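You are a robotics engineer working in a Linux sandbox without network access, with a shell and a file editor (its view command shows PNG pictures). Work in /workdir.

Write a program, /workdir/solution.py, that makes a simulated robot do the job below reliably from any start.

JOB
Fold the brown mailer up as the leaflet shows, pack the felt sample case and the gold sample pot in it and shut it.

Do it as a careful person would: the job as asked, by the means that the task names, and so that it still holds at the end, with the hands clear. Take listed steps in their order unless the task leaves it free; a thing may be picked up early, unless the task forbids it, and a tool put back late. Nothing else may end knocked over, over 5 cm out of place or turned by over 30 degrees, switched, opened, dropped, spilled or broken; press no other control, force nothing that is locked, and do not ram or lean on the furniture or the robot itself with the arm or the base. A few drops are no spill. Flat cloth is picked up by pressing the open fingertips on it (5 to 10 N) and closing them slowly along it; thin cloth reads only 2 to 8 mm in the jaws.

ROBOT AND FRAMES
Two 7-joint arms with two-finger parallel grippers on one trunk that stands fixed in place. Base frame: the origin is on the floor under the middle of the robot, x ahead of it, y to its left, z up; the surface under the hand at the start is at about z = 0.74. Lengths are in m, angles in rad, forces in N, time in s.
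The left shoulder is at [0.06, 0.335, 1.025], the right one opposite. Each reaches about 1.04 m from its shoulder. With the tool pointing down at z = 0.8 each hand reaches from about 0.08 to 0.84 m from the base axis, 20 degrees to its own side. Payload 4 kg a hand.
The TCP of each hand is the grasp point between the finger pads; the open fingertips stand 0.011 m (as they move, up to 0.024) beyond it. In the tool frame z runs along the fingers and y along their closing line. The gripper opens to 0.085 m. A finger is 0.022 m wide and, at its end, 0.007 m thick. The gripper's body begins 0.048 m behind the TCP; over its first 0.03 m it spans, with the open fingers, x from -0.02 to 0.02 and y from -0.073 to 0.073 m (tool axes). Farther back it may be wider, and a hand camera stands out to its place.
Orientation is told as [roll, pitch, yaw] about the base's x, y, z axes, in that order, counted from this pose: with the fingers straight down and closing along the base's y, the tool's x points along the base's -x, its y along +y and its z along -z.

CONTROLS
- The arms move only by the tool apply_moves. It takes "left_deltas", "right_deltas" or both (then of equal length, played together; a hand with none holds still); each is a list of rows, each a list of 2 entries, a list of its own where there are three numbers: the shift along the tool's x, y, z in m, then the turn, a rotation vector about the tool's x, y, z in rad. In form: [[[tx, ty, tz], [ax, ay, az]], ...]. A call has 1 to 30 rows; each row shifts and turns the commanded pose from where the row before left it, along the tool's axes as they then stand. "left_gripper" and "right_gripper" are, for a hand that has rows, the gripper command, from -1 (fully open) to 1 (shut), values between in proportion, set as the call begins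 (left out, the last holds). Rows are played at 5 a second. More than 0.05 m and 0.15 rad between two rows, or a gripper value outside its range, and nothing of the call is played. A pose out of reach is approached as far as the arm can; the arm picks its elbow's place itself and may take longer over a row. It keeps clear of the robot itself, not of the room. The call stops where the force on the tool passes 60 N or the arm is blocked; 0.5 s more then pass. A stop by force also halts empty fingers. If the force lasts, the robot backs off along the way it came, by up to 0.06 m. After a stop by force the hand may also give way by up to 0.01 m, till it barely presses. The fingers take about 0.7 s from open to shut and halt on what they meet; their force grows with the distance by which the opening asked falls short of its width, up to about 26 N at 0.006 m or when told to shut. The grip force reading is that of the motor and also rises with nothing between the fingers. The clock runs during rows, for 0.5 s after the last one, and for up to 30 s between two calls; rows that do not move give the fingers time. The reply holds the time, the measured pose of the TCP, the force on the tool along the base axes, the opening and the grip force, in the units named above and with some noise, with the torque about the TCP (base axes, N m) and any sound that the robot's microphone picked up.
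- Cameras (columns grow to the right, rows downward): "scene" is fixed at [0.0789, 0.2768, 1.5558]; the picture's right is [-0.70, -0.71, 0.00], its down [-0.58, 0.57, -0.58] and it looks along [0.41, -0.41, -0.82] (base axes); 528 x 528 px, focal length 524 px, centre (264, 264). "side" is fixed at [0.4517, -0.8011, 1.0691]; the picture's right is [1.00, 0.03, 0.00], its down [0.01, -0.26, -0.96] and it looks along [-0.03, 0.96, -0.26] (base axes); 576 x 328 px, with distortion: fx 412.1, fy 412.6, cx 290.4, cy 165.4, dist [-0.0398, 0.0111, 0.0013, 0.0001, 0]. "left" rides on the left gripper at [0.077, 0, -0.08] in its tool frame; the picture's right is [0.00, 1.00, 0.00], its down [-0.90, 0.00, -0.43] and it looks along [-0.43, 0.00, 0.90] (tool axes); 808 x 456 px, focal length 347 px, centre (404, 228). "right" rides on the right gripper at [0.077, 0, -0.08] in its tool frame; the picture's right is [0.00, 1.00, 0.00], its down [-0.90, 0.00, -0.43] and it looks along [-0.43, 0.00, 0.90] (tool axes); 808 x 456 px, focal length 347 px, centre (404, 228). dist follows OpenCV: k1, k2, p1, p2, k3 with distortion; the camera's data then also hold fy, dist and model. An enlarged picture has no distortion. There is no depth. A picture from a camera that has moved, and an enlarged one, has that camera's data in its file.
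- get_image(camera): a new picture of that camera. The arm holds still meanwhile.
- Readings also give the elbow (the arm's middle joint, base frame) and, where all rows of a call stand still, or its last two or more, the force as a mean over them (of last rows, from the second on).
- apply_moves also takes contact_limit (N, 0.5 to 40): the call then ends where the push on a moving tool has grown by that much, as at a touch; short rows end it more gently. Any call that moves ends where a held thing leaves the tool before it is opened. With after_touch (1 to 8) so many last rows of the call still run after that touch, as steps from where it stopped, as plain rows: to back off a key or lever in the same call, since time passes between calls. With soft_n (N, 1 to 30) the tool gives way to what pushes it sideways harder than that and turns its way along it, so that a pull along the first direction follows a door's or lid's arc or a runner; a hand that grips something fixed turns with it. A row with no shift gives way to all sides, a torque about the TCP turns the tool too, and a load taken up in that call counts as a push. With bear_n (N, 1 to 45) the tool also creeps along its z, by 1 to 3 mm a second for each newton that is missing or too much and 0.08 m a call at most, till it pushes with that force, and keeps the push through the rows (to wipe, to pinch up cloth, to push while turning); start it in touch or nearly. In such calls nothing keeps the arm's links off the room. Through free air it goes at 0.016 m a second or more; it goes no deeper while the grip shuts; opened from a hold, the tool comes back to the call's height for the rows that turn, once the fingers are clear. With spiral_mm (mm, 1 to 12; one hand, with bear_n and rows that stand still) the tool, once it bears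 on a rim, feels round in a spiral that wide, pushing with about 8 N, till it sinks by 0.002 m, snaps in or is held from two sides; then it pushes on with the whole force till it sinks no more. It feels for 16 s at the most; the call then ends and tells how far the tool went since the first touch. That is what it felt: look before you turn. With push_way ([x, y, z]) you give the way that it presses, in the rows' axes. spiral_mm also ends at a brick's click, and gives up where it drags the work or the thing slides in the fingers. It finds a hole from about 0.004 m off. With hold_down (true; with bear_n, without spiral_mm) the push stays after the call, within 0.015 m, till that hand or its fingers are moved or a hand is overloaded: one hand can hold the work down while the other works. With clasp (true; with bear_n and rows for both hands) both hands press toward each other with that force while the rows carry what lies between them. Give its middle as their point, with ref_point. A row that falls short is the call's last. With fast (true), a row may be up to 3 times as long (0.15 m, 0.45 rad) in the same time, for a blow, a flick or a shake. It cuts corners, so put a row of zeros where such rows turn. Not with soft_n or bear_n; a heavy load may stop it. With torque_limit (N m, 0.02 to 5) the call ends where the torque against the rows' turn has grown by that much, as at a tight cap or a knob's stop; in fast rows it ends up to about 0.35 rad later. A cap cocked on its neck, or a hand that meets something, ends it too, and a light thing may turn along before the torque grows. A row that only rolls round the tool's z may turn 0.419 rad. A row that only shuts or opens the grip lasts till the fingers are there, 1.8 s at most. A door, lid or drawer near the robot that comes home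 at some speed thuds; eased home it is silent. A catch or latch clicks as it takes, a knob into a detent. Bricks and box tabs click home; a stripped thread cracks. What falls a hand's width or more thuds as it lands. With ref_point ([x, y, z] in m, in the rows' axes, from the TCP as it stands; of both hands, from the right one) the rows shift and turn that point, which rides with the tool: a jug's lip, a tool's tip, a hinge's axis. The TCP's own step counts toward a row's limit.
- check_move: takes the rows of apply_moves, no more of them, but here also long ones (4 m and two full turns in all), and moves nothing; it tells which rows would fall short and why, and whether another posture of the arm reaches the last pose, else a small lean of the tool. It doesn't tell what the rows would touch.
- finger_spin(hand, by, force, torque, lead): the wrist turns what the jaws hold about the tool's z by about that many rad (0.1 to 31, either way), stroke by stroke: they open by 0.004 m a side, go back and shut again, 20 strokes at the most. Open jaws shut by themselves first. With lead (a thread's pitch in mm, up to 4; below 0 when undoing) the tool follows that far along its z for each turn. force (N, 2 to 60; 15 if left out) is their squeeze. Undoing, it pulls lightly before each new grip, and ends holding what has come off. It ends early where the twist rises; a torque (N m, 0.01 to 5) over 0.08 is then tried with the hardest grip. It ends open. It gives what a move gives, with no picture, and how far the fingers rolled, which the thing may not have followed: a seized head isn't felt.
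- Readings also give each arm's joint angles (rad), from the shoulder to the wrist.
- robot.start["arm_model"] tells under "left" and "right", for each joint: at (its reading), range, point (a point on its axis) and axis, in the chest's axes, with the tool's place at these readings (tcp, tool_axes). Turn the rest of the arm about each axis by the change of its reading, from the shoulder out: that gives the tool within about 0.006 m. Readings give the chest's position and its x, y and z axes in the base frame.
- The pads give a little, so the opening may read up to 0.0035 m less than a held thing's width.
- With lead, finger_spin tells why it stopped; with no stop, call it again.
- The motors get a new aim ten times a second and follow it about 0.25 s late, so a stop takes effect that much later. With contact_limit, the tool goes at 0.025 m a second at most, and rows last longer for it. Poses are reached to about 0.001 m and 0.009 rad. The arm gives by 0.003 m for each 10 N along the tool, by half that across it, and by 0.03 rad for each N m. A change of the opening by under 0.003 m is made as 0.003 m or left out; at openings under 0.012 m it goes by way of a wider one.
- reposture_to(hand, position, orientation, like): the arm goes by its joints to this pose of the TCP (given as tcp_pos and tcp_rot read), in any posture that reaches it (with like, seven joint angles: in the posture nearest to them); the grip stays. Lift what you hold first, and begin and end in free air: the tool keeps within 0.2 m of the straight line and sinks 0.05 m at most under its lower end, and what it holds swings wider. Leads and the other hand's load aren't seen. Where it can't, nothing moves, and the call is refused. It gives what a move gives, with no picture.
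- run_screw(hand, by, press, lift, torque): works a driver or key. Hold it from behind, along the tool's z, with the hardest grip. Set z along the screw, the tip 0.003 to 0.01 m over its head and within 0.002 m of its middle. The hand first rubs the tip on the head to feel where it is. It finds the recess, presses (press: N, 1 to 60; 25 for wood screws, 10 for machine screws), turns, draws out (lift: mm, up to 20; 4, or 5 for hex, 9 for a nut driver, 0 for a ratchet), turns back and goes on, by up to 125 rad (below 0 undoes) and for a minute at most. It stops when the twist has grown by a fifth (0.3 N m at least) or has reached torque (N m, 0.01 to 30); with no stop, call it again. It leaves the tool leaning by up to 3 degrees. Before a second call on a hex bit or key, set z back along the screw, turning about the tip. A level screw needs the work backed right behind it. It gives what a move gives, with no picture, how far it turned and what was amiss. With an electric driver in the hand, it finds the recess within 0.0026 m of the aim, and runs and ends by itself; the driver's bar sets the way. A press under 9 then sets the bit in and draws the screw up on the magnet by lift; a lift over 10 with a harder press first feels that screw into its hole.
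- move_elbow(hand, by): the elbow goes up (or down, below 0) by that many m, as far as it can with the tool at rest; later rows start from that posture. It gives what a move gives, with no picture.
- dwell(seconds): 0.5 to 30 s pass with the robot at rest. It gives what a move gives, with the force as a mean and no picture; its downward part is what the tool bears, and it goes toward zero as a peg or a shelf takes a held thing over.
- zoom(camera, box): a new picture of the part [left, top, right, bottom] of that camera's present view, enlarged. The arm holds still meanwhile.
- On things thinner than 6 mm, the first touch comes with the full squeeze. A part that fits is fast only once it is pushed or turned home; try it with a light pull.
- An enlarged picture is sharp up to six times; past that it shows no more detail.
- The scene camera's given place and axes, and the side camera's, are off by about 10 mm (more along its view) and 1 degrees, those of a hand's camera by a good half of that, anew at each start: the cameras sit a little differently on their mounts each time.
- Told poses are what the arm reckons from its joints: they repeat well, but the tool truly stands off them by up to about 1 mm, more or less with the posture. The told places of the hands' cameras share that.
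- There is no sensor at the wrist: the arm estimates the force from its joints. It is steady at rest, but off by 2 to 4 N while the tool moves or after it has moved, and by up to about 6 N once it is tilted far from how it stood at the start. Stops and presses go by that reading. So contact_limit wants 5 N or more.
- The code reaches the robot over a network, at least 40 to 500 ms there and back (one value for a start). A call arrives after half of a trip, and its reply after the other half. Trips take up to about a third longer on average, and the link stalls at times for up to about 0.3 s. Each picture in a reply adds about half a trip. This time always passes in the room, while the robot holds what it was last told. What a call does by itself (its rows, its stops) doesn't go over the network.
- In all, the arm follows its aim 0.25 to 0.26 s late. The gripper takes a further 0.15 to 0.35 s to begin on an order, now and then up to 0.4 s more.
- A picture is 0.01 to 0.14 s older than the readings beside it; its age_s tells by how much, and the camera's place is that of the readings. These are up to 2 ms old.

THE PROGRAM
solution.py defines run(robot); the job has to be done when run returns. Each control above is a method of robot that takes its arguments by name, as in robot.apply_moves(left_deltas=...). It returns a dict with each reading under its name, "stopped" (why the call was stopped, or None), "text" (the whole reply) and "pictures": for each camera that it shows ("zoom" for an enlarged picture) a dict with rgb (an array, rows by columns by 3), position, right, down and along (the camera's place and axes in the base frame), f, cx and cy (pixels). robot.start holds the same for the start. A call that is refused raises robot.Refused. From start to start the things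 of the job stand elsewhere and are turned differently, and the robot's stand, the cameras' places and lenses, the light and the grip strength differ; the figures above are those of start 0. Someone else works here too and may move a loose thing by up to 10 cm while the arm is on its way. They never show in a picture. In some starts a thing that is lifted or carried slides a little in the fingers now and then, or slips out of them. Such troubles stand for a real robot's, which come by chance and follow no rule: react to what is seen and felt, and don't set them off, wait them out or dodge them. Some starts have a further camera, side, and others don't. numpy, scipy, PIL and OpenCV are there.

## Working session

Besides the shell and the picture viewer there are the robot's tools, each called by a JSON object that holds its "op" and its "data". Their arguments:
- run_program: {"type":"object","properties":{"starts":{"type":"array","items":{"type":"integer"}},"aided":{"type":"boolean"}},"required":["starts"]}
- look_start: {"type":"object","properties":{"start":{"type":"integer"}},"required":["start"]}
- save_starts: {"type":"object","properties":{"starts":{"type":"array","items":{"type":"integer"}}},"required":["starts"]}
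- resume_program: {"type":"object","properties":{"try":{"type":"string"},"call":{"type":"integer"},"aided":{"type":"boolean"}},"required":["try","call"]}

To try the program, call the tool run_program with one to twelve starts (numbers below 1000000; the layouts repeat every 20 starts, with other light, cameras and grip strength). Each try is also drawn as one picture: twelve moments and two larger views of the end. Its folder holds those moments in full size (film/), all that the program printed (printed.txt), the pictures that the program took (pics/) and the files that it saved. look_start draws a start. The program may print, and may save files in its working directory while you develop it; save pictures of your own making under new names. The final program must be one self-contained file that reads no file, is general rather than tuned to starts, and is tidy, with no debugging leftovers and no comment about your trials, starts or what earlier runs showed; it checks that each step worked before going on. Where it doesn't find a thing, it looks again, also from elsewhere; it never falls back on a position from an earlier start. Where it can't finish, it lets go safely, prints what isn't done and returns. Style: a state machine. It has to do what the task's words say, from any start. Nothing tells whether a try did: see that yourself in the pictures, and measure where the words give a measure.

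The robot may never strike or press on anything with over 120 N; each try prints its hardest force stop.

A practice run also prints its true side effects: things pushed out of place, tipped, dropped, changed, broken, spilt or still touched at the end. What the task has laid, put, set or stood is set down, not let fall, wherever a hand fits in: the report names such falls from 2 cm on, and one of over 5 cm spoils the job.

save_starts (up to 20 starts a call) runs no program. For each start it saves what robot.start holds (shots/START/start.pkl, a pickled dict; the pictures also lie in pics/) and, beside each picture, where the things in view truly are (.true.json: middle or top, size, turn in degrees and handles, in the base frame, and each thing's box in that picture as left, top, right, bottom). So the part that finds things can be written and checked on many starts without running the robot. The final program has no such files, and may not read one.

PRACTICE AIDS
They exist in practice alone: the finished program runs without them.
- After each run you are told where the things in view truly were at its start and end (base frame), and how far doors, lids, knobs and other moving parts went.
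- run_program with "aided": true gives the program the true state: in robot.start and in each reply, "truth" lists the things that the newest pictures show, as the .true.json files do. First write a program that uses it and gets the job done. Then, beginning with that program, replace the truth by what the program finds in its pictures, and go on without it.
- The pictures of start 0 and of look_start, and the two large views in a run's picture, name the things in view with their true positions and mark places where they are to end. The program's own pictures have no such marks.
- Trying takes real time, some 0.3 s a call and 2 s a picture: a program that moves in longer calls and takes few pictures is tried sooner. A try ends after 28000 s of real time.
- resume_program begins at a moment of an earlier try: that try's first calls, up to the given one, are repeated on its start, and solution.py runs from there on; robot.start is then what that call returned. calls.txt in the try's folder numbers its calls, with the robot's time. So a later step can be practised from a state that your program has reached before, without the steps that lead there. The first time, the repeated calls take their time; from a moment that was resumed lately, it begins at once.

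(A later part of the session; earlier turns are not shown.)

{"op": "run_program", "data": {"starts": [606,600,603,610,611,612,618,619], "aided": true}}

```text
start 606: the program ran to its end; ended at 1040 s after 660 calls; force stops 0; side effects: none; picture: runs/062_start606/film.png
truly, at the start (base frame, m): brown mailer middle [0.371, -0.069, 0.741], turned -55.0 degrees; felt sample case middle [0.435, 0.228, 0.748], turned -68.0 degrees; brown mailer inside top [0.374, -0.067, 0.743], turned -55.0 degrees; gold sample pot middle [0.605, -0.263, 0.748], turned -4.0 degrees; brown mailer left lid wing middle [0.453, 0.113, 0.741], turned to 0.0 degrees (shut 90.0, open 0.0); brown mailer tuck flap middle [0.578, 0.073, 0.741], turned to -0.0 degrees (shut 90.0, open 0.0); brown mailer lid middle [0.511, 0.027, 0.741], turned to -0.0 degrees (shut 90.0, open 0.0); brown mailer left back ear middle [0.375, 0.073, 0.741], turned to 0.0 degrees (shut 90.0, open 0.0); brown mailer back wall middle [0.442, -0.02, 0.741], turned to -0.0 degrees (shut 90.0, open 0.0); brown mailer right lid wing middle [0.571, -0.057, 0.741], turned to 0.0 degrees (shut 90.0, open 0.0); brown mailer right inner wall middle [0.478, -0.224, 0.741], turned to 0.0 degrees (shut 90.0, open 0.0); brown mailer right wall top middle [0.459, -0.198, 0.741], turned to 0.0 degrees (shut 90.0, open 0.0); mailer leaflet middle [0.769, -0.021, 0.873], turned -92.0 degrees; brown mailer right outer wall middle [0.441, -0.171, 0.741], turned to -0.0 degrees (shut 90.0, open 0.0); brown mailer right front ear middle [0.366, -0.212, 0.741], turned to -0.0 degrees (shut 90.0, open 0.0); brown mailer left outer wall middle [0.301, 0.032, 0.741], turned to -0.0 degrees (shut 90.0, open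 0.0)
truly, at the end (base frame, m): brown mailer middle [0.452, -0.055, 0.741], turned -90.0 degrees; felt sample case middle [0.454, -0.026, 0.751], turned -160.0 degrees; gold sample pot middle [0.452, -0.092, 0.751], turned 73.0 degrees; brown mailer left wall top middle [0.452, 0.035, 0.801], turned to 87.0 degrees (shut 90.0, open 0.0); brown mailer right wall top middle [0.452, -0.145, 0.801], turned to 85.3 degrees (shut 90.0, open 0.0); brown mailer left outer wall middle [0.452, 0.039, 0.771], turned to 89.5 degrees (shut 90.0, open 0.0); brown mailer left lid wing middle [0.452, 0.026, 0.777], turned to 94.0 degrees (shut 90.0, open 0.0); brown mailer right outer wall middle [0.452, -0.148, 0.771], turned to 89.5 degrees (shut 90.0, open 0.0); brown mailer right lid wing middle [0.452, -0.137, 0.776], turned to 90.6 degrees (shut 90.0, open 0.0); brown mailer left inner wall middle [0.452, 0.032, 0.772], turned to 92.3 degrees (shut 90.0, open 0.0); brown mailer right inner wall middle [0.452, -0.141, 0.772], turned to 94.0 degrees (shut 90.0, open 0.0); brown mailer right front ear middle [0.42, -0.145, 0.77], turned to 89.5 degrees (shut 90.0, open 0.0); brown mailer right back ear middle [0.483, -0.145, 0.769], turned to 89.5 degrees (shut 90.0, open 0.0); brown mailer lid middle [0.452, -0.055, 0.798], turned to 91.2 degrees (shut 90.0, open 0.0); brown mailer back wall middle [0.508, -0.055, 0.771], turned to 91.2 degrees (shut 90.0, open 0.0); brown mailer front wall middle [0.395, -0.055, 0.771], turned to 89.2 degrees (shut 90.0, open 0.0)
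truly, parts that move: brown mailer left lid wing turns from 90 (shut) to 0 (open) degrees: 0 at the start, -1.4 to 172 on the way, 94 at the end; brown mailer tuck flap turns from 90 (shut) to 0 (open) degrees: -0 at the start, -28.1 to 118.5 on the way, 88.4 at the end; brown mailer lid turns from 90 (shut) to 0 (open) degrees: -0 at the start, -25 to 91.2 on the way, 91.2 at the end; brown mailer left back ear turns from 90 (shut) to 0 (open) degrees: 0 at the start, -75 to 133.7 on the way, 89.5 at the end; brown mailer back wall turns from 90 (shut) to 0 (open) degrees: -0 at the start, -0 to 162.7 on the way, 91.2 at the end; brown mailer right lid wing turns from 90 (shut) to 0 (open) degrees: 0 at the start, 0 to 172 on the way, 90.6 at the end; brown mailer right inner wall turns from 90 (shut) to 0 (open) degrees: 0 at the start, -14.2 to 118.1 on the way, 94 at the end; brown mailer right wall top turns from 90 (shut) to 0 (open) degrees: 0 at the start, -3.3 to 94.9 on the way, 85.3 at the end
Trouble at 'pack the gold sample pot': the mailer is not as expected
Done: the mailer is folded, packed and shut.

start 600: the program ran to its end; ended at 931 s after 539 calls; force stops 0; side effects: none; picture: runs/062_start600/film.png
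truly, at the start (base frame, m): brown mailer middle [0.378, -0.091, 0.741], turned -81.0 degrees; felt sample case middle [0.473, 0.232, 0.748], turned 121.0 degrees; brown mailer inside top [0.382, -0.09, 0.743], turned -81.0 degrees; gold sample pot middle [0.528, -0.282, 0.748], turned -175.0 degrees; brown mailer left lid wing middle [0.53, 0.039, 0.741], turned to 0.0 degrees (shut 90.0, open 0.0); brown mailer left back ear middle [0.443, 0.036, 0.741], turned to 0.0 degrees (shut 90.0, open 0.0); brown mailer right inner wall middle [0.409, -0.277, 0.741], turned to 0.0 degrees (shut 90.0, open 0.0); brown mailer right wall top middle [0.403, -0.245, 0.741], turned to 0.0 degrees (shut 90.0, open 0.0); brown mailer lid middle [0.546, -0.063, 0.741], turned to -0.0 degrees (shut 90.0, open 0.0); brown mailer left inner wall middle [0.347, 0.094, 0.741], turned to 0.0 degrees (shut 90.0, open 0.0); brown mailer left wall top middle [0.352, 0.063, 0.741], turned to 0.0 degrees (shut 90.0, open 0.0); brown mailer right outer wall middle [0.398, -0.212, 0.741], turned to -0.0 degrees (shut 90.0, open 0.0); brown mailer tuck flap middle [0.626, -0.05, 0.741], turned to -0.0 degrees (shut 90.0, open 0.0); brown mailer right back ear middle [0.48, -0.191, 0.741], turned to 0.0 degrees (shut 90.0, open 0.0); brown mailer left outer wall middle [0.358, 0.03, 0.741], turned to -0.0 degrees (shut 90.0, open 0.0); brown mailer back wall middle [0.463, -0.077, 0.741], turned to -0.0 degrees (shut 90.0, open 0.0)
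truly, at the end (base frame, m): brown mailer middle [0.455, -0.053, 0.741], turned -88.0 degrees; felt sample case middle [0.457, -0.023, 0.751], turned 21.0 degrees; brown mailer inside top [0.459, -0.052, 0.743], turned -88.0 degrees; gold sample pot middle [0.458, -0.09, 0.751], turned -135.0 degrees; brown mailer right wall top middle [0.458, -0.143, 0.801], turned to 86.1 degrees (shut 90.0, open 0.0); brown mailer left wall top middle [0.453, 0.038, 0.801], turned to 87.4 degrees (shut 90.0, open 0.0); brown mailer right lid wing middle [0.458, -0.134, 0.777], turned to 91.0 degrees (shut 90.0, open 0.0); brown mailer right outer wall middle [0.458, -0.146, 0.771], turned to 89.5 degrees (shut 90.0, open 0.0); brown mailer left outer wall middle [0.453, 0.041, 0.771], turned to 89.5 degrees (shut 90.0, open 0.0); brown mailer left lid wing middle [0.453, 0.028, 0.777], turned to 94.2 degrees (shut 90.0, open 0.0); brown mailer right inner wall middle [0.458, -0.139, 0.772], turned to 93.2 degrees (shut 90.0, open 0.0); brown mailer left inner wall middle [0.453, 0.034, 0.772], turned to 91.9 degrees (shut 90.0, open 0.0); brown mailer right front ear middle [0.426, -0.144, 0.77], turned to 89.5 degrees (shut 90.0, open 0.0); brown mailer left front ear middle [0.421, 0.037, 0.77], turned to 89.5 degrees (shut 90.0, open 0.0); brown mailer right back ear middle [0.489, -0.142, 0.769], turned to 89.5 degrees (shut 90.0, open 0.0); brown mailer lid middle [0.456, -0.053, 0.798], turned to 91.0 degrees (shut 90.0, open 0.0)
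truly, parts that move: brown mailer left lid wing turns from 90 (shut) to 0 (open) degrees: 0 at the start, -1.4 to 172 on the way, 94.2 at the end; brown mailer left back ear turns from 90 (shut) to 0 (open) degrees: 0 at the start, -68.3 to 134.7 on the way, 89.5 at the end; brown mailer right inner wall turns from 90 (shut) to 0 (open) degrees: 0 at the start, -14.8 to 116.9 on the way, 93.2 at the end; brown mailer right wall top turns from 90 (shut) to 0 (open) degrees: 0 at the start, -3.5 to 94.9 on the way, 86.1 at the end; brown mailer lid turns from 90 (shut) to 0 (open) degrees: -0 at the start, -24.4 to 91 on the way, 91 at the end; brown mailer left inner wall turns from 90 (shut) to 0 (open) degrees: 0 at the start, -13.2 to 110.2 on the way, 91.9 at the end; brown mailer left wall top turns from 90 (shut) to 0 (open) degrees: 0 at the start, -3.6 to 98 on the way, 87.4 at the end; brown mailer right outer wall turns from 90 (shut) to 0 (open) degrees: -0 at the start, -0.1 to 90.4 on the way, 89.5 at the end
Done: the mailer is folded, packed and shut.

start 603: the program ran to its end; ended at 1043 s after 700 calls; force stops 0; side effects: none; picture: runs/062_start603/film.png
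truly, at the start (base frame, m): brown mailer middle [0.463, 0.006, 0.741], turned -63.0 degrees; felt sample case middle [0.538, 0.293, 0.748], turned -128.0 degrees; brown mailer inside top [0.466, 0.008, 0.743], turned -63.0 degrees; gold sample pot middle [0.429, -0.277, 0.748], turned 36.0 degrees; brown mailer right inner wall middle [0.547, -0.162, 0.741], turned to 0.0 degrees (shut 90.0, open 0.0); brown mailer right wall top middle [0.532, -0.133, 0.741], turned to 0.0 degrees (shut 90.0, open 0.0); brown mailer right outer wall middle [0.518, -0.104, 0.741], turned to -0.0 degrees (shut 90.0, open 0.0); brown mailer right front ear middle [0.438, -0.134, 0.741], turned to -0.0 degrees (shut 90.0, open 0.0); brown mailer right back ear middle [0.59, -0.059, 0.741], turned to 0.0 degrees (shut 90.0, open 0.0); brown mailer left back ear middle [0.487, 0.147, 0.741], turned to 0.0 degrees (shut 90.0, open 0.0); brown mailer front wall middle [0.386, -0.032, 0.741], turned to 0.0 degrees (shut 90.0, open 0.0); brown mailer left lid wing middle [0.57, 0.176, 0.741], turned to 0.0 degrees (shut 90.0, open 0.0); brown mailer left inner wall middle [0.379, 0.175, 0.741], turned to 0.0 degrees (shut 90.0, open 0.0); brown mailer left wall top middle [0.393, 0.146, 0.741], turned to 0.0 degrees (shut 90.0, open 0.0); brown mailer left outer wall middle [0.408, 0.117, 0.741], turned to -0.0 degrees (shut 90.0, open 0.0); brown mailer back wall middle [0.54, 0.045, 0.741], turned to -0.0 degrees (shut 90.0, open 0.0)
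truly, at the end (base frame, m): brown mailer middle [0.46, -0.051, 0.741], turned -91.0 degrees; gold sample pot middle [0.46, -0.089, 0.751], turned 73.0 degrees; brown mailer left wall top middle [0.461, 0.039, 0.801], turned to 88.4 degrees (shut 90.0, open 0.0); brown mailer right wall top middle [0.459, -0.141, 0.801], turned to 87.4 degrees (shut 90.0, open 0.0); brown mailer left outer wall middle [0.461, 0.043, 0.771], turned to 89.5 degrees (shut 90.0, open 0.0); brown mailer left lid wing middle [0.461, 0.03, 0.777], turned to 92.7 degrees (shut 90.0, open 0.0); brown mailer right lid wing middle [0.459, -0.133, 0.776], turned to 90.2 degrees (shut 90.0, open 0.0); brown mailer right outer wall middle [0.458, -0.144, 0.771], turned to 89.5 degrees (shut 90.0, open 0.0); brown mailer left inner wall middle [0.461, 0.035, 0.772], turned to 90.9 degrees (shut 90.0, open 0.0); brown mailer right inner wall middle [0.459, -0.137, 0.772], turned to 91.9 degrees (shut 90.0, open 0.0); brown mailer right front ear middle [0.427, -0.141, 0.77], turned to 89.5 degrees (shut 90.0, open 0.0); brown mailer left front ear middle [0.429, 0.04, 0.77], turned to 89.5 degrees (shut 90.0, open 0.0); brown mailer right back ear middle [0.489, -0.141, 0.769], turned to 89.5 degrees (shut 90.0, open 0.0); brown mailer lid middle [0.46, -0.051, 0.798], turned to 91.2 degrees (shut 90.0, open 0.0); brown mailer back wall middle [0.516, -0.052, 0.771], turned to 91.2 degrees (shut 90.0, open 0.0); brown mailer front wall middle [0.403, -0.05, 0.771], turned to 89.1 degrees (shut 90.0, open 0.0)
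truly, parts that move: brown mailer right inner wall turns from 90 (shut) to 0 (open) degrees: 0 at the start, -14.4 to 119.8 on the way, 91.9 at the end; brown mailer right wall top turns from 90 (shut) to 0 (open) degrees: 0 at the start, -3.2 to 94.9 on the way, 87.4 at the end; brown mailer right outer wall turns from 90 (shut) to 0 (open) degrees: -0 at the start, -0.1 to 90.8 on the way, 89.5 at the end; brown mailer right front ear turns from 90 (shut) to 0 (open) degrees: -0 at the start, -78.9 to 138.3 on the way, 89.5 at the end; brown mailer right back ear turns from 90 (shut) to 0 (open) degrees: 0 at the start, -67.4 to 129.6 on the way, 89.5 at the end; brown mailer left back ear turns from 90 (shut) to 0 (open) degrees: 0 at the start, -67.4 to 133.7 on the way, 89.5 at the end; brown mailer front wall turns from 90 (shut) to 0 (open) degrees: 0 at the start, 0 to 161.8 on the way, 89.1 at the end; brown mailer left lid wing turns from 90 (shut) to 0 (open) degrees: 0 at the start, -1.5 to 172 on the way, 92.7 at the end
Trouble at 'roll the right wall in': the tabs did not click
Done: the mailer is folded, packed and shut.

start 610: the program ran to its end; ended at 1010 s after 543 calls; force stops 0; side effects: none; picture: runs/062_start610/film.png
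truly, at the start (base frame, m): brown mailer middle [0.403, -0.023, 0.741], turned -57.0 degrees; felt sample case middle [0.456, 0.281, 0.748], turned -84.0 degrees; brown mailer inside top [0.407, -0.021, 0.743], turned -57.0 degrees; gold sample pot middle [0.414, -0.253, 0.748], turned -86.0 degrees; mailer leaflet middle [0.749, -0.194, 0.873], turned -92.0 degrees; brown mailer right inner wall middle [0.505, -0.181, 0.741], turned to 0.0 degrees (shut 90.0, open 0.0); brown mailer right wall top middle [0.487, -0.154, 0.741], turned to 0.0 degrees (shut 90.0, open 0.0); brown mailer right outer wall middle [0.47, -0.126, 0.741], turned to -0.0 degrees (shut 90.0, open 0.0); brown mailer right back ear middle [0.537, -0.074, 0.741], turned to 0.0 degrees (shut 90.0, open 0.0); brown mailer right front ear middle [0.394, -0.165, 0.741], turned to -0.0 degrees (shut 90.0, open 0.0); brown mailer left back ear middle [0.413, 0.12, 0.741], turned to 0.0 degrees (shut 90.0, open 0.0); brown mailer left lid wing middle [0.492, 0.157, 0.741], turned to 0.0 degrees (shut 90.0, open 0.0); brown mailer right lid wing middle [0.604, -0.018, 0.741], turned to 0.0 degrees (shut 90.0, open 0.0); brown mailer left wall top middle [0.319, 0.109, 0.741], turned to 0.0 degrees (shut 90.0, open 0.0); brown mailer left outer wall middle [0.337, 0.081, 0.741], turned to -0.0 degrees (shut 90.0, open 0.0); brown mailer left inner wall middle [0.302, 0.136, 0.741], turned to 0.0 degrees (shut 90.0, open 0.0)
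truly, at the end (base frame, m): brown mailer middle [0.427, -0.055, 0.741], turned -91.0 degrees; gold sample pot middle [0.428, -0.092, 0.751], turned -49.0 degrees; brown mailer left wall top middle [0.428, 0.036, 0.801], turned to 88.8 degrees (shut 90.0, open 0.0); brown mailer right wall top middle [0.425, -0.145, 0.801], turned to 86.6 degrees (shut 90.0, open 0.0); brown mailer left outer wall middle [0.428, 0.039, 0.771], turned to 89.5 degrees (shut 90.0, open 0.0); brown mailer left lid wing middle [0.428, 0.026, 0.777], turned to 94.5 degrees (shut 90.0, open 0.0); brown mailer right lid wing middle [0.426, -0.136, 0.777], turned to 91.6 degrees (shut 90.0, open 0.0); brown mailer right outer wall middle [0.425, -0.148, 0.771], turned to 89.5 degrees (shut 90.0, open 0.0); brown mailer left inner wall middle [0.428, 0.032, 0.772], turned to 90.5 degrees (shut 90.0, open 0.0); brown mailer right inner wall middle [0.426, -0.141, 0.772], turned to 92.7 degrees (shut 90.0, open 0.0); brown mailer left front ear middle [0.396, 0.036, 0.77], turned to 89.5 degrees (shut 90.0, open 0.0); brown mailer right front ear middle [0.394, -0.144, 0.77], turned to 89.5 degrees (shut 90.0, open 0.0); brown mailer right back ear middle [0.456, -0.145, 0.769], turned to 89.5 degrees (shut 90.0, open 0.0); brown mailer lid middle [0.427, -0.055, 0.799], turned to 90.7 degrees (shut 90.0, open 0.0); brown mailer back wall middle [0.483, -0.055, 0.771], turned to 91.2 degrees (shut 90.0, open 0.0); brown mailer tuck flap middle [0.373, -0.054, 0.771], turned to 88.8 degrees (shut 90.0, open 0.0)
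truly, parts that move: brown mailer right inner wall turns from 90 (shut) to 0 (open) degrees: 0 at the start, -12.9 to 117.4 on the way, 92.7 at the end; brown mailer right wall top turns from 90 (shut) to 0 (open) degrees: 0 at the start, -3.4 to 94.9 on the way, 86.6 at the end; brown mailer right outer wall turns from 90 (shut) to 0 (open) degrees: -0 at the start, -0.1 to 90.4 on the way, 89.5 at the end; brown mailer right back ear turns from 90 (shut) to 0 (open) degrees: 0 at the start, -70.9 to 130.6 on the way, 89.5 at the end; brown mailer right front ear turns from 90 (shut) to 0 (open) degrees: -0 at the start, -77.6 to 138.3 on the way, 89.5 at the end; brown mailer left back ear turns from 90 (shut) to 0 (open) degrees: 0 at the start, -70.9 to 134.4 on the way, 89.5 at the end; brown mailer left lid wing turns from 90 (shut) to 0 (open) degrees: 0 at the start, -1.5 to 172 on the way, 94.5 at the end; brown mailer right lid wing turns from 90 (shut) to 0 (open) degrees: 0 at the start, 0 to 172 on the way, 91.6 at the end
Done: the mailer is folded, packed and shut.

start 611: the program ran to its end; ended at 884 s after 548 calls; force stops 0; side effects: none; picture: runs/062_start611/film.png
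truly, at the start (base frame, m): brown mailer middle [0.409, 0.033, 0.741], turned -64.0 degrees; felt sample case middle [0.542, 0.312, 0.748], turned -83.0 degrees; brown mailer inside top [0.412, 0.035, 0.743], turned -64.0 degrees; gold sample pot middle [0.489, -0.285, 0.748], turned 68.0 degrees; brown mailer right inner wall middle [0.492, -0.136, 0.741], turned to 0.0 degrees (shut 90.0, open 0.0); brown mailer right wall top middle [0.477, -0.107, 0.741], turned to 0.0 degrees (shut 90.0, open 0.0); brown mailer right outer wall middle [0.463, -0.077, 0.741], turned to -0.0 degrees (shut 90.0, open 0.0); brown mailer right back ear middle [0.535, -0.033, 0.741], turned to 0.0 degrees (shut 90.0, open 0.0); brown mailer right front ear middle [0.383, -0.107, 0.741], turned to -0.0 degrees (shut 90.0, open 0.0); brown mailer left lid wing middle [0.517, 0.202, 0.741], turned to 0.0 degrees (shut 90.0, open 0.0); brown mailer left back ear middle [0.434, 0.174, 0.741], turned to 0.0 degrees (shut 90.0, open 0.0); brown mailer left inner wall middle [0.326, 0.202, 0.741], turned to 0.0 degrees (shut 90.0, open 0.0); brown mailer right lid wing middle [0.608, 0.016, 0.741], turned to 0.0 degrees (shut 90.0, open 0.0); brown mailer left wall top middle [0.34, 0.173, 0.741], turned to 0.0 degrees (shut 90.0, open 0.0); brown mailer left outer wall middle [0.355, 0.144, 0.741], turned to -0.0 degrees (shut 90.0, open 0.0); brown mailer lid middle [0.562, 0.108, 0.741], turned to -0.0 degrees (shut 90.0, open 0.0)
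truly, at the end (base frame, m): brown mailer middle [0.463, -0.05, 0.741], turned -90.0 degrees; felt sample case middle [0.465, -0.021, 0.751], turned -160.0 degrees; gold sample pot middle [0.465, -0.086, 0.751], turned 87.0 degrees; brown mailer left wall top middle [0.462, 0.04, 0.801], turned to 88.4 degrees (shut 90.0, open 0.0); brown mailer right wall top middle [0.463, -0.141, 0.801], turned to 85.1 degrees (shut 90.0, open 0.0); brown mailer left outer wall middle [0.462, 0.043, 0.771], turned to 89.5 degrees (shut 90.0, open 0.0); brown mailer left lid wing middle [0.463, 0.03, 0.777], turned to 93.6 degrees (shut 90.0, open 0.0); brown mailer right outer wall middle [0.463, -0.144, 0.771], turned to 89.5 degrees (shut 90.0, open 0.0); brown mailer right lid wing middle [0.464, -0.132, 0.776], turned to 90.5 degrees (shut 90.0, open 0.0); brown mailer left inner wall middle [0.462, 0.036, 0.772], turned to 90.9 degrees (shut 90.0, open 0.0); brown mailer right inner wall middle [0.463, -0.137, 0.772], turned to 94.2 degrees (shut 90.0, open 0.0); brown mailer right front ear middle [0.431, -0.141, 0.77], turned to 89.5 degrees (shut 90.0, open 0.0); brown mailer left front ear middle [0.43, 0.039, 0.77], turned to 89.5 degrees (shut 90.0, open 0.0); brown mailer right back ear middle [0.494, -0.14, 0.769], turned to 89.5 degrees (shut 90.0, open 0.0); brown mailer lid middle [0.463, -0.05, 0.798], turned to 91.2 degrees (shut 90.0, open 0.0); brown mailer back wall middle [0.519, -0.05, 0.771], turned to 91.2 degrees (shut 90.0, open 0.0)
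truly, parts that move: brown mailer right inner wall turns from 90 (shut) to 0 (open) degrees: 0 at the start, -12.2 to 117 on the way, 94.2 at the end; brown mailer right wall top turns from 90 (shut) to 0 (open) degrees: 0 at the start, -3.3 to 94.9 on the way, 85.1 at the end; brown mailer right outer wall turns from 90 (shut) to 0 (open) degrees: -0 at the start, -0.1 to 90.7 on the way, 89.5 at the end; brown mailer right back ear turns from 90 (shut) to 0 (open) degrees: 0 at the start, -77.1 to 127.4 on the way, 89.5 at the end; brown mailer right front ear turns from 90 (shut) to 0 (open) degrees: -0 at the start, -78 to 137.9 on the way, 89.5 at the end; brown mailer left lid wing turns from 90 (shut) to 0 (open) degrees: 0 at the start, -1.1 to 172 on the way, 93.6 at the end; brown mailer left back ear turns from 90 (shut) to 0 (open) degrees: 0 at the start, -77.1 to 134.4 on the way, 89.5 at the end; brown mailer left inner wall turns from 90 (shut) to 0 (open) degrees: 0 at the start, -13.1 to 107.5 on the way, 90.9 at the end
Done: the mailer is folded, packed and shut.

start 612: the program ran to its end; ended at 859 s after 548 calls; force stops 0; side effects: none; picture: runs/062_start612/film.png
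truly, at the start (base frame, m): brown mailer middle [0.422, -0.026, 0.741], turned -71.0 degrees; felt sample case middle [0.457, 0.21, 0.748], turned -44.0 degrees; brown mailer inside top [0.426, -0.025, 0.743], turned -71.0 degrees; gold sample pot middle [0.309, -0.205, 0.748], turned 91.0 degrees; brown mailer left lid wing middle [0.549, 0.129, 0.741], turned to 0.0 degrees (shut 90.0, open 0.0); brown mailer left back ear middle [0.464, 0.111, 0.741], turned to 0.0 degrees (shut 90.0, open 0.0); brown mailer right inner wall middle [0.485, -0.203, 0.741], turned to 0.0 degrees (shut 90.0, open 0.0); brown mailer right wall top middle [0.474, -0.173, 0.741], turned to 0.0 degrees (shut 90.0, open 0.0); brown mailer right outer wall middle [0.463, -0.142, 0.741], turned to -0.0 degrees (shut 90.0, open 0.0); brown mailer right back ear middle [0.54, -0.106, 0.741], turned to 0.0 degrees (shut 90.0, open 0.0); brown mailer left wall top middle [0.37, 0.121, 0.741], turned to 0.0 degrees (shut 90.0, open 0.0); brown mailer left inner wall middle [0.359, 0.152, 0.741], turned to 0.0 degrees (shut 90.0, open 0.0); brown mailer right front ear middle [0.38, -0.162, 0.741], turned to -0.0 degrees (shut 90.0, open 0.0); brown mailer left outer wall middle [0.381, 0.09, 0.741], turned to -0.0 degrees (shut 90.0, open 0.0); brown mailer lid middle [0.583, 0.031, 0.741], turned to -0.0 degrees (shut 90.0, open 0.0); brown mailer back wall middle [0.503, 0.003, 0.741], turned to -0.0 degrees (shut 90.0, open 0.0)
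truly, at the end (base frame, m): brown mailer middle [0.449, -0.056, 0.741], turned -89.0 degrees; felt sample case middle [0.451, -0.026, 0.751], turned -159.0 degrees; gold sample pot middle [0.45, -0.093, 0.751], turned 131.0 degrees; brown mailer right wall top middle [0.451, -0.146, 0.801], turned to 80.6 degrees (shut 90.0, open 0.0); brown mailer left wall top middle [0.447, 0.034, 0.801], turned to 85.6 degrees (shut 90.0, open 0.0); brown mailer right lid wing middle [0.451, -0.138, 0.776], turned to 90.6 degrees (shut 90.0, open 0.0); brown mailer right outer wall middle [0.451, -0.149, 0.771], turned to 89.6 degrees (shut 90.0, open 0.0); brown mailer right inner wall middle [0.45, -0.142, 0.773], turned to 98.6 degrees (shut 90.0, open 0.0); brown mailer left outer wall middle [0.447, 0.038, 0.771], turned to 89.5 degrees (shut 90.0, open 0.0); brown mailer left lid wing middle [0.448, 0.025, 0.777], turned to 93.2 degrees (shut 90.0, open 0.0); brown mailer left inner wall middle [0.447, 0.03, 0.772], turned to 93.7 degrees (shut 90.0, open 0.0); brown mailer right front ear middle [0.419, -0.147, 0.77], turned to 89.5 degrees (shut 90.0, open 0.0); brown mailer right back ear middle [0.482, -0.145, 0.769], turned to 89.5 degrees (shut 90.0, open 0.0); brown mailer left front ear middle [0.415, 0.034, 0.77], turned to 89.5 degrees (shut 90.0, open 0.0); brown mailer lid middle [0.449, -0.056, 0.798], turned to 91.2 degrees (shut 90.0, open 0.0); brown mailer back wall middle [0.505, -0.055, 0.771], turned to 91.2 degrees (shut 90.0, open 0.0)
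truly, parts that move: brown mailer left lid wing turns from 90 (shut) to 0 (open) degrees: 0 at the start, -1.5 to 172 on the way, 93.2 at the end; brown mailer left back ear turns from 90 (shut) to 0 (open) degrees: 0 at the start, -74.2 to 134.4 on the way, 89.5 at the end; brown mailer right inner wall turns from 90 (shut) to 0 (open) degrees: 0 at the start, -14.6 to 115.5 on the way, 98.6 at the end; brown mailer right wall top turns from 90 (shut) to 0 (open) degrees: 0 at the start, -3.5 to 85.8 on the way, 80.6 at the end; brown mailer right outer wall turns from 90 (shut) to 0 (open) degrees: -0 at the start, -0.1 to 90.5 on the way, 89.6 at the end; brown mailer right back ear turns from 90 (shut) to 0 (open) degrees: 0 at the start, -74.2 to 129.1 on the way, 89.5 at the end; brown mailer left wall top turns from 90 (shut) to 0 (open) degrees: 0 at the start, -3.6 to 98 on the way, 85.6 at the end; brown mailer left inner wall turns from 90 (shut) to 0 (open) degrees: 0 at the start, -12.8 to 108.5 on the way, 93.7 at the end
Done: the mailer is folded, packed and shut.

start 618: the program ran to its end; ended at 849 s after 549 calls; force stops 0; side effects: none; picture: runs/062_start618/film.png
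truly, at the start (base frame, m): brown mailer middle [0.368, 0.025, 0.741], turned -118.0 degrees; felt sample case middle [0.583, 0.209, 0.748], turned -159.0 degrees; brown mailer inside top [0.372, 0.023, 0.743], turned -118.0 degrees; gold sample pot middle [0.372, -0.242, 0.748], turned -160.0 degrees; brown mailer left inner wall middle [0.456, 0.191, 0.741], turned to 0.0 degrees (shut 90.0, open 0.0); brown mailer left wall top middle [0.441, 0.163, 0.741], turned to 0.0 degrees (shut 90.0, open 0.0); brown mailer left outer wall middle [0.426, 0.134, 0.741], turned to -0.0 degrees (shut 90.0, open 0.0); brown mailer left back ear middle [0.497, 0.087, 0.741], turned to 0.0 degrees (shut 90.0, open 0.0); brown mailer left front ear middle [0.347, 0.166, 0.741], turned to -0.0 degrees (shut 90.0, open 0.0); brown mailer right lid wing middle [0.47, -0.147, 0.741], turned to 0.0 degrees (shut 90.0, open 0.0); brown mailer right back ear middle [0.389, -0.116, 0.741], turned to 0.0 degrees (shut 90.0, open 0.0); brown mailer left lid wing middle [0.568, 0.036, 0.741], turned to 0.0 degrees (shut 90.0, open 0.0); mailer leaflet middle [0.781, 0.19, 0.873], turned -76.0 degrees; brown mailer lid middle [0.518, -0.055, 0.741], turned to -0.0 degrees (shut 90.0, open 0.0); brown mailer back wall middle [0.444, -0.015, 0.741], turned to -0.0 degrees (shut 90.0, open 0.0); brown mailer right outer wall middle [0.31, -0.084, 0.741], turned to -0.0 degrees (shut 90.0, open 0.0)
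truly, at the end (base frame, m): brown mailer middle [0.458, -0.047, 0.741], turned -88.0 degrees; felt sample case middle [0.459, -0.02, 0.751], turned -159.0 degrees; gold sample pot middle [0.462, -0.083, 0.751], turned -119.0 degrees; brown mailer left wall top middle [0.455, 0.044, 0.801], turned to 87.7 degrees (shut 90.0, open 0.0); brown mailer right wall top middle [0.46, -0.137, 0.801], turned to 89.3 degrees (shut 90.0, open 0.0); brown mailer left lid wing middle [0.456, 0.034, 0.777], turned to 93.2 degrees (shut 90.0, open 0.0); brown mailer left outer wall middle [0.455, 0.047, 0.771], turned to 89.5 degrees (shut 90.0, open 0.0); brown mailer right lid wing middle [0.46, -0.128, 0.777], turned to 90.6 degrees (shut 90.0, open 0.0); brown mailer right outer wall middle [0.46, -0.14, 0.771], turned to 89.5 degrees (shut 90.0, open 0.0); brown mailer left inner wall middle [0.455, 0.04, 0.772], turned to 91.6 degrees (shut 90.0, open 0.0); brown mailer right inner wall middle [0.46, -0.133, 0.772], turned to 90.0 degrees (shut 90.0, open 0.0); brown mailer left front ear middle [0.423, 0.043, 0.77], turned to 89.5 degrees (shut 90.0, open 0.0); brown mailer right front ear middle [0.428, -0.138, 0.77], turned to 89.5 degrees (shut 90.0, open 0.0); brown mailer right back ear middle [0.491, -0.136, 0.769], turned to 89.5 degrees (shut 90.0, open 0.0); brown mailer lid middle [0.458, -0.047, 0.799], turned to 90.9 degrees (shut 90.0, open 0.0); brown mailer back wall middle [0.514, -0.045, 0.771], turned to 91.1 degrees (shut 90.0, open 0.0)
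truly, parts that move: brown mailer left inner wall turns from 90 (shut) to 0 (open) degrees: 0 at the start, -12.7 to 110.9 on the way, 91.6 at the end; brown mailer left wall top turns from 90 (shut) to 0 (open) degrees: 0 at the start, -3.5 to 98 on the way, 87.7 at the end; brown mailer left outer wall turns from 90 (shut) to 0 (open) degrees: -0 at the start, -0.3 to 90.5 on the way, 89.5 at the end; brown mailer left back ear turns from 90 (shut) to 0 (open) degrees: 0 at the start, -76.3 to 134.3 on the way, 89.5 at the end; brown mailer left front ear turns from 90 (shut) to 0 (open) degrees: -0 at the start, -78 to 150.9 on the way, 89.5 at the end; brown mailer right lid wing turns from 90 (shut) to 0 (open) degrees: 0 at the start, 0 to 172 on the way, 90.6 at the end; brown mailer right back ear turns from 90 (shut) to 0 (open) degrees: 0 at the start, -76.3 to 130 on the way, 89.5 at the end; brown mailer left lid wing turns from 90 (shut) to 0 (open) degrees: 0 at the start, -1.5 to 172 on the way, 93.2 at the end
Done: the mailer is folded, packed and shut.

start 619: the program ran to its end; ended at 931 s after 577 calls; force stops 0; side effects: none; picture: runs/062_start619/film.png
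truly, at the start (base frame, m): brown mailer middle [0.463, 0.068, 0.741], turned -67.0 degrees; felt sample case middle [0.516, 0.362, 0.748], turned 41.0 degrees; brown mailer inside top [0.467, 0.069, 0.743], turned -67.0 degrees; gold sample pot middle [0.634, -0.088, 0.748], turned 35.0 degrees; brown mailer right inner wall middle [0.536, -0.106, 0.741], turned to 0.0 degrees (shut 90.0, open 0.0); brown mailer right wall top middle [0.523, -0.076, 0.741], turned to 0.0 degrees (shut 90.0, open 0.0); brown mailer right outer wall middle [0.511, -0.046, 0.741], turned to -0.0 degrees (shut 90.0, open 0.0); brown mailer right front ear middle [0.429, -0.071, 0.741], turned to -0.0 degrees (shut 90.0, open 0.0); brown mailer right back ear middle [0.585, -0.006, 0.741], turned to 0.0 degrees (shut 90.0, open 0.0); brown mailer left lid wing middle [0.581, 0.229, 0.741], turned to 0.0 degrees (shut 90.0, open 0.0); brown mailer right lid wing middle [0.661, 0.038, 0.741], turned to 0.0 degrees (shut 90.0, open 0.0); brown mailer front wall middle [0.384, 0.035, 0.741], turned to 0.0 degrees (shut 90.0, open 0.0); brown mailer left back ear middle [0.497, 0.206, 0.741], turned to 0.0 degrees (shut 90.0, open 0.0); brown mailer back wall middle [0.542, 0.101, 0.741], turned to -0.0 degrees (shut 90.0, open 0.0); brown mailer left inner wall middle [0.39, 0.241, 0.741], turned to 0.0 degrees (shut 90.0, open 0.0); brown mailer left wall top middle [0.403, 0.211, 0.741], turned to 0.0 degrees (shut 90.0, open 0.0)
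truly, at the end (base frame, m): brown mailer middle [0.447, -0.034, 0.741], turned -88.0 degrees; felt sample case middle [0.446, -0.007, 0.751], turned 22.0 degrees; brown mailer left wall top middle [0.444, 0.056, 0.801], turned to 84.5 degrees (shut 90.0, open 0.0); brown mailer right wall top middle [0.451, -0.124, 0.801], turned to 74.8 degrees (shut 90.0, open 0.0); brown mailer left outer wall middle [0.443, 0.059, 0.771], turned to 89.6 degrees (shut 90.0, open 0.0); brown mailer left lid wing middle [0.445, 0.046, 0.777], turned to 93.6 degrees (shut 90.0, open 0.0); brown mailer right outer wall middle [0.451, -0.128, 0.771], turned to 89.7 degrees (shut 90.0, open 0.0); brown mailer right lid wing middle [0.451, -0.116, 0.776], turned to 91.2 degrees (shut 90.0, open 0.0); brown mailer left inner wall middle [0.444, 0.052, 0.772], turned to 94.7 degrees (shut 90.0, open 0.0); brown mailer right inner wall middle [0.45, -0.12, 0.773], turned to 104.3 degrees (shut 90.0, open 0.0); brown mailer left front ear middle [0.412, 0.055, 0.77], turned to 89.5 degrees (shut 90.0, open 0.0); brown mailer right back ear middle [0.482, -0.123, 0.769], turned to 89.5 degrees (shut 90.0, open 0.0); brown mailer lid middle [0.448, -0.034, 0.798], turned to 91.3 degrees (shut 90.0, open 0.0); brown mailer back wall middle [0.503, -0.032, 0.771], turned to 91.1 degrees (shut 90.0, open 0.0); brown mailer front wall middle [0.39, -0.036, 0.771], turned to 89.3 degrees (shut 90.0, open 0.0); brown mailer tuck flap middle [0.393, -0.036, 0.77], turned to 88.2 degrees (shut 90.0, open 0.0)
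truly, parts that move: brown mailer right inner wall turns from 90 (shut) to 0 (open) degrees: 0 at the start, -13.2 to 117.4 on the way, 104.3 at the end; brown mailer right wall top turns from 90 (shut) to 0 (open) degrees: 0 at the start, -3.4 to 79.8 on the way, 74.8 at the end; brown mailer right outer wall turns from 90 (shut) to 0 (open) degrees: -0 at the start, -0.1 to 90.5 on the way, 89.7 at the end; brown mailer right front ear turns from 90 (shut) to 0 (open) degrees: -0 at the start, -78.1 to 137.8 on the way, 89.5 at the end; brown mailer right back ear turns from 90 (shut) to 0 (open) degrees: 0 at the start, -74.2 to 129.4 on the way, 89.5 at the end; brown mailer left lid wing turns from 90 (shut) to 0 (open) degrees: 0 at the start, -1.5 to 172 on the way, 93.6 at the end; brown mailer right lid wing turns from 90 (shut) to 0 (open) degrees: 0 at the start, 0 to 172 on the way, 91.2 at the end; brown mailer front wall turns from 90 (shut) to 0 (open) degrees: 0 at the start, 0 to 161.1 on the way, 89.3 at the end
Done: the mailer is folded, packed and shut.
```

```bash
cd /workdir; /tmp/sm runs/062_start{606,603,619,612} | cut -c1-200; for r in 062_start619 059_start513 059_start505 062_start618 062_start610; do echo $r; grep "  = " runs/$r/log.txt | cut -c1-120 | awk '/clicks1|clicks2|clicks3/{c=1} {print}' | sed -n '2,9p'; done; grep -h "close " runs/062*/log.txt | cut -c1-34 | sed 's/close True//' | tr -d '\n' | tr -s ' '
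```

```text
== runs/062_start606
 >8:rtop92 rin88 >10:ltop89
  see #434 False 2 [ 87.9 -22.8  64.7] n2 e0.0 b0.405 d32.8 1.0s
  TROUBLE the mailer is not as expected
  trouble    #435 t690 [383 -47] -126.0 0 rtop91 rin88 ltop89 lin90 L[-1,0,0]w77 R[0,1,1]w44 E291 q6 [0.3 0.8]
 >14:rwing91 lwing94 >15:lid-8 tuck45 >bent:lid51 tuck118 >16:rtop85 ltop87 #660 t1038 Emax 366
== runs/062_start603
  TROUBLE the tabs did not click
  trouble    #358 t523 [462 -54] -90.0 0 rtop40 rin72 lfe-41 lbe-31 L[-5,1,33]w0 R[2,0,-1]w30 E201 q6 [-0.6 -0.1]
 >8:rtop91 rin88 >10:ltop91 >14:rwing90 lwing93 >15:lid-7 tuck44 >bent:lid50 tuck115 >16:rtop87 ltop88 #700 t1041 Emax 373
== runs/062_start619
 >8:rtop77 rin102 >10:ltop86 >14:rwing91 lwing94 >15:lid-6 tuck44 >bent:lid49 tuck112 >16:rtop75 ltop84 #577 t929 Emax 385
== runs/062_start612
 >8:rtop83 rin96 >10:ltop88 >14:rwing91 lwing93 >15:lid-6 tuck44 >bent:lid51 tuck117 >16:rtop81 ltop86 #548 t858 Emax 361
062_start619
  = open   top62.2 in109.1 tabx78.1 z4.5 f82.1 b82.0 tilt0 edge(-30.7,44.7) F[1, 1, 0] w14.4 clicks0
  = shut   top62.6 in117.1 tabx86.8 z3.7 f90.4 b90.8 tilt0 edge(-29.7,86.1) F[1, 2, 1] w9.2 clicks0
  = touch  top62.3 in117.4 tabx86.9 z3.8 f90.4 b90.7 tilt0 edge(89.7,63.5) F[2, 0, 3] w9.2 clicks0
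  = press  top62.4 in117.3 tabx86.9 z3.8 f90.4 b90.7 tilt0 edge(89.1,61.8) F[2, 0, 16] w9.2 clicks0
  = open   top79.6 in100.7 tabx86.8 z1.8 f90.4 b90.6 tilt0 edge(88.9,59.9) F[2, 0, 19] w14.8 clicks0
  = press  top79.8 in100.5 tabx86.8 z1.8 f90.4 b90.6 tilt0 edge(88.7,59.9) F[1, -1, 24] w14.8 clicks2
  = shut   top78.5 in101.8 tabx86.9 z2.0 f90.2 b90.2 tilt0 edge(88.6,80.4) F[1, 2, 3] w9.6 clicks2
  = shut   top72.0 in108.1 tabx86.8 z2.7 f87.3 b87.2 tilt0 edge(-30.5,0.1) F[1, 2, 30] w9.2 clicks0
059_start513
  = open   top66.0 in105.5 tabx78.1 z4.0 f82.4 b82.4 tilt0 edge(-32.8,45.2) F[-1, -1, 0] w14.7 clicks0
  = shut   top65.5 in114.3 tabx86.8 z3.4 f88.7 b90.5 tilt0 edge(-29.4,86.4) F[-1, -1, 1] w9.3 clicks0
  = touch  top65.2 in114.6 tabx86.8 z3.5 f88.6 b90.1 tilt0 edge(91.4,63.3) F[-2, -2, 4] w9.3 clicks0
  = press  top65.3 in114.5 tabx86.8 z3.4 f88.6 b90.0 tilt0 edge(90.6,61.7) F[-2, -3, 16] w9.3 clicks0
  = open   top76.1 in104.2 tabx86.9 z2.2 f88.6 b90.0 tilt0 edge(90.4,60.8) F[-2, -5, 19] w14.7 clicks0
  = press  top80.1 in100.2 tabx86.8 z1.8 f88.6 b90.0 tilt0 edge(90.6,60.4) F[-2, -4, 22] w14.7 clicks2
  = shut   top78.9 in101.5 tabx86.9 z1.9 f88.6 b89.8 tilt0 edge(89.7,79.6) F[-1, -1, 2] w9.6 clicks2
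  = shut   top71.8 in108.4 tabx86.9 z2.7 f87.5 b87.2 tilt0 edge(-30.9,0.3) F[-2, 0, 31] w9.3 clicks0
059_start505
  = open   top64.1 in107.4 tabx78.2 z4.2 f82.2 b82.2 tilt0 edge(-33.3,46.5) F[1, 0, -2] w14.9 clicks0
  = shut   top65.1 in114.8 tabx86.9 z3.5 f88.5 b91.0 tilt0 edge(-29.9,86.4) F[0, 0, -1] w9.2 clicks0
  = touch  top64.8 in115.1 tabx86.9 z3.5 f88.4 b91.0 tilt0 edge(91.0,63.9) F[-2, 0, 0] w9.2 clicks0
  = press  top64.8 in115.0 tabx86.8 z3.5 f88.4 b90.9 tilt0 edge(90.4,62.4) F[-4, -1, 16] w9.2 clicks0
  = open   top81.9 in98.5 tabx86.9 z1.6 f88.4 b90.9 tilt0 edge(90.3,61.0) F[-2, -1, 20] w14.4 clicks2
  = press  top82.2 in98.2 tabx86.9 z1.5 f88.4 b90.9 tilt0 edge(90.3,60.9) F[-5, 0, 38] w13.9 clicks2
  = shut   top82.3 in98.1 tabx86.9 z1.5 f88.4 b90.9 tilt0 edge(90.2,80.2) F[0, 0, -3] w9.6 clicks2
  = shut   top72.6 in107.6 tabx86.9 z2.6 f87.3 b87.3 tilt0 edge(-31.4,0.3) F[0, 0, 32] w9.6 clicks0
062_start618
  = open   top66.5 in104.7 tabx77.8 z4.0 f82.5 b82.5 tilt0 edge(-32.5,45.1) F[0, -2, 2] w14.8 clicks0
  = shut   top66.7 in113.3 tabx87.0 z3.3 f88.5 b90.9 tilt0 edge(-30.0,86.5) F[1, -2, 1] w9.2 clicks0
  = touch  top66.5 in113.4 tabx86.9 z3.3 f88.5 b90.8 tilt0 edge(87.1,64.2) F[-2, -2, 5] w9.2 clicks0
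  = press  top66.6 in113.4 tabx87.0 z3.3 f88.5 b90.8 tilt0 edge(87.1,62.3) F[-1, -4, 17] w9.2 clicks0
  = open   top83.7 in96.7 tabx86.9 z1.3 f88.5 b90.7 tilt0 edge(86.6,60.4) F[-1, -5, 18] w14.4 clicks2
  = press  top94.2 in86.2 tabx86.8 z0.1 f88.5 b90.7 tilt0 edge(86.7,59.0) F[-3, -4, 36] w14.4 clicks2
  = shut   top92.8 in87.7 tabx86.9 z0.3 f88.5 b90.6 tilt0 edge(86.9,81.4) F[1, -2, 3] w9.5 clicks2
  = shut   top69.2 in110.9 tabx86.9 z3.0 f87.7 b87.4 tilt0 edge(-30.8,0.3) F[0, 2, 32] w9.2 clicks0
062_start610
  = open   top62.6 in108.5 tabx77.9 z4.5 f82.1 b82.1 tilt0 edge(-31.5,44.6) F[0, 0, 1] w14.8 clicks0
  = shut   top62.5 in117.2 tabx86.9 z3.7 f87.9 b90.5 tilt0 edge(-31.2,85.8) F[2, 0, 1] w9.2 clicks0
  = touch  top62.3 in117.4 tabx86.9 z3.8 f87.9 b90.4 tilt0 edge(87.1,64.0) F[0, 1, 0] w9.2 clicks0
  = press  top62.5 in117.3 tabx87.0 z3.7 f87.9 b90.4 tilt0 edge(86.9,62.1) F[0, 0, 15] w9.2 clicks0
  = open   top87.6 in92.9 tabx86.9 z0.9 f87.9 b90.4 tilt0 edge(85.1,59.5) F[0, 0, 19] w14.0 clicks2
  = press  top94.9 in85.5 tabx86.8 z0.0 f87.9 b90.4 tilt0 edge(85.5,58.5) F[0, 0, 38] w14.0 clicks2
  = shut   top92.8 in87.7 tabx86.9 z0.3 f88.0 b90.4 tilt0 edge(85.9,82.1) F[1, 0, -3] w9.6 clicks2
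  = shut   top72.0 in108.1 tabx86.8 z2.7 f87.5 b87.5 tilt0 edge(-30.2,0.1) F[-1, 3, 32] w9.2 clicks0
 [ 0.4 -0.6 0. ] #22 [ 0.7 -0.3 0. ] #24 [ 0.2 -0.2 0. ] #41 [ 0.2 -0.7 0.2] #43 [ 0.1 0. -0.2] #374 [-0.2 -0.4 0.2] #376 None #406 t702 [448 - [-0.2 -0.6 0. ] #412 [0.2 0.5 0. ] #414 t7 [ 0.5 -0.1 0. ] #26 [0.8 2.3 0. ] #28 t40 [-0.4 -0.5 -0.1] #540 [ 0.3 -0.6 -0.4] #542 [-1.4 0.3 0. ] #574 [0.3 1.7 0. ] #576 t8 [ 0. -0.2 0. ] #22 [1. 1.3 0. ] #24 t35 [ 0.4 0.2 -0.3] #41 [ 0.2 0.6 -0.1] #43 [ 0.1 0.3 -0.2] #395 [-0.1 0.2 0.6] #397 [-0.3 -0.2 0. ] #427 [0.7 1.3 0. ] #429 t6 [22.5 73.4 10.7] #506 close False [0. 0. 0.] #511 t805 close False [0. 0. 0.] #512 t808 [-0.5 0.1 0. ] #535 [0.5 1.4 0. ] #537 t8 [0.2 0.1 0. ] #22 t39 [0.9 1.1 0. ] #24 t42 [ 0.2 -0.3 0.4] #383 [ 0.3 -0.7 0.3] #385 [-0.6 -0.5 0. ] #416 [0.4 0.9 0. ] #418 t7 [0.1 0.8 0. ] #23 t34 [-0.1 0.8 0. ] #25 [ 0.2 -0.3 -0.2] #384 [-0. -0.5 -0.1] #386 [ 0. -0.5 0. ] #417 [-1.3 0.1 0. ] #419 [-0.2 -0.3 0. ] #24 [ 0.3 -0.8 0. ] #26 [ 0.5 -0. -0.2] #43 [ 1. -0.5 0. ] #45 [ 0.5 -0.1 -0.1] #386 [ 0.5 -0.2 0.2] #388 [ 0. -0.6 0. ] #419 [ 0.7 -0.6 0. ] #421 [ 0.2 -0.1 0. ] #23 [ 0.3 -0.1 0. ] #25 [ 0.3 0.1 -0.2] #386 [-0. 0. -0.1] #388 [ 0.8 -0.2 0. ] #418 [-0.6 0.2 0. ] #420 [-0.1 -0.5 0. ] #47 [ 0.5 -0.3 0. ] #49 [-0.2 -0.2 0. ] #412 [-0.2 -0.2 0.1] #414 [ 0.6 -0.5 0. ] #447 [ 1.1 -0.5 0. ] #449
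```

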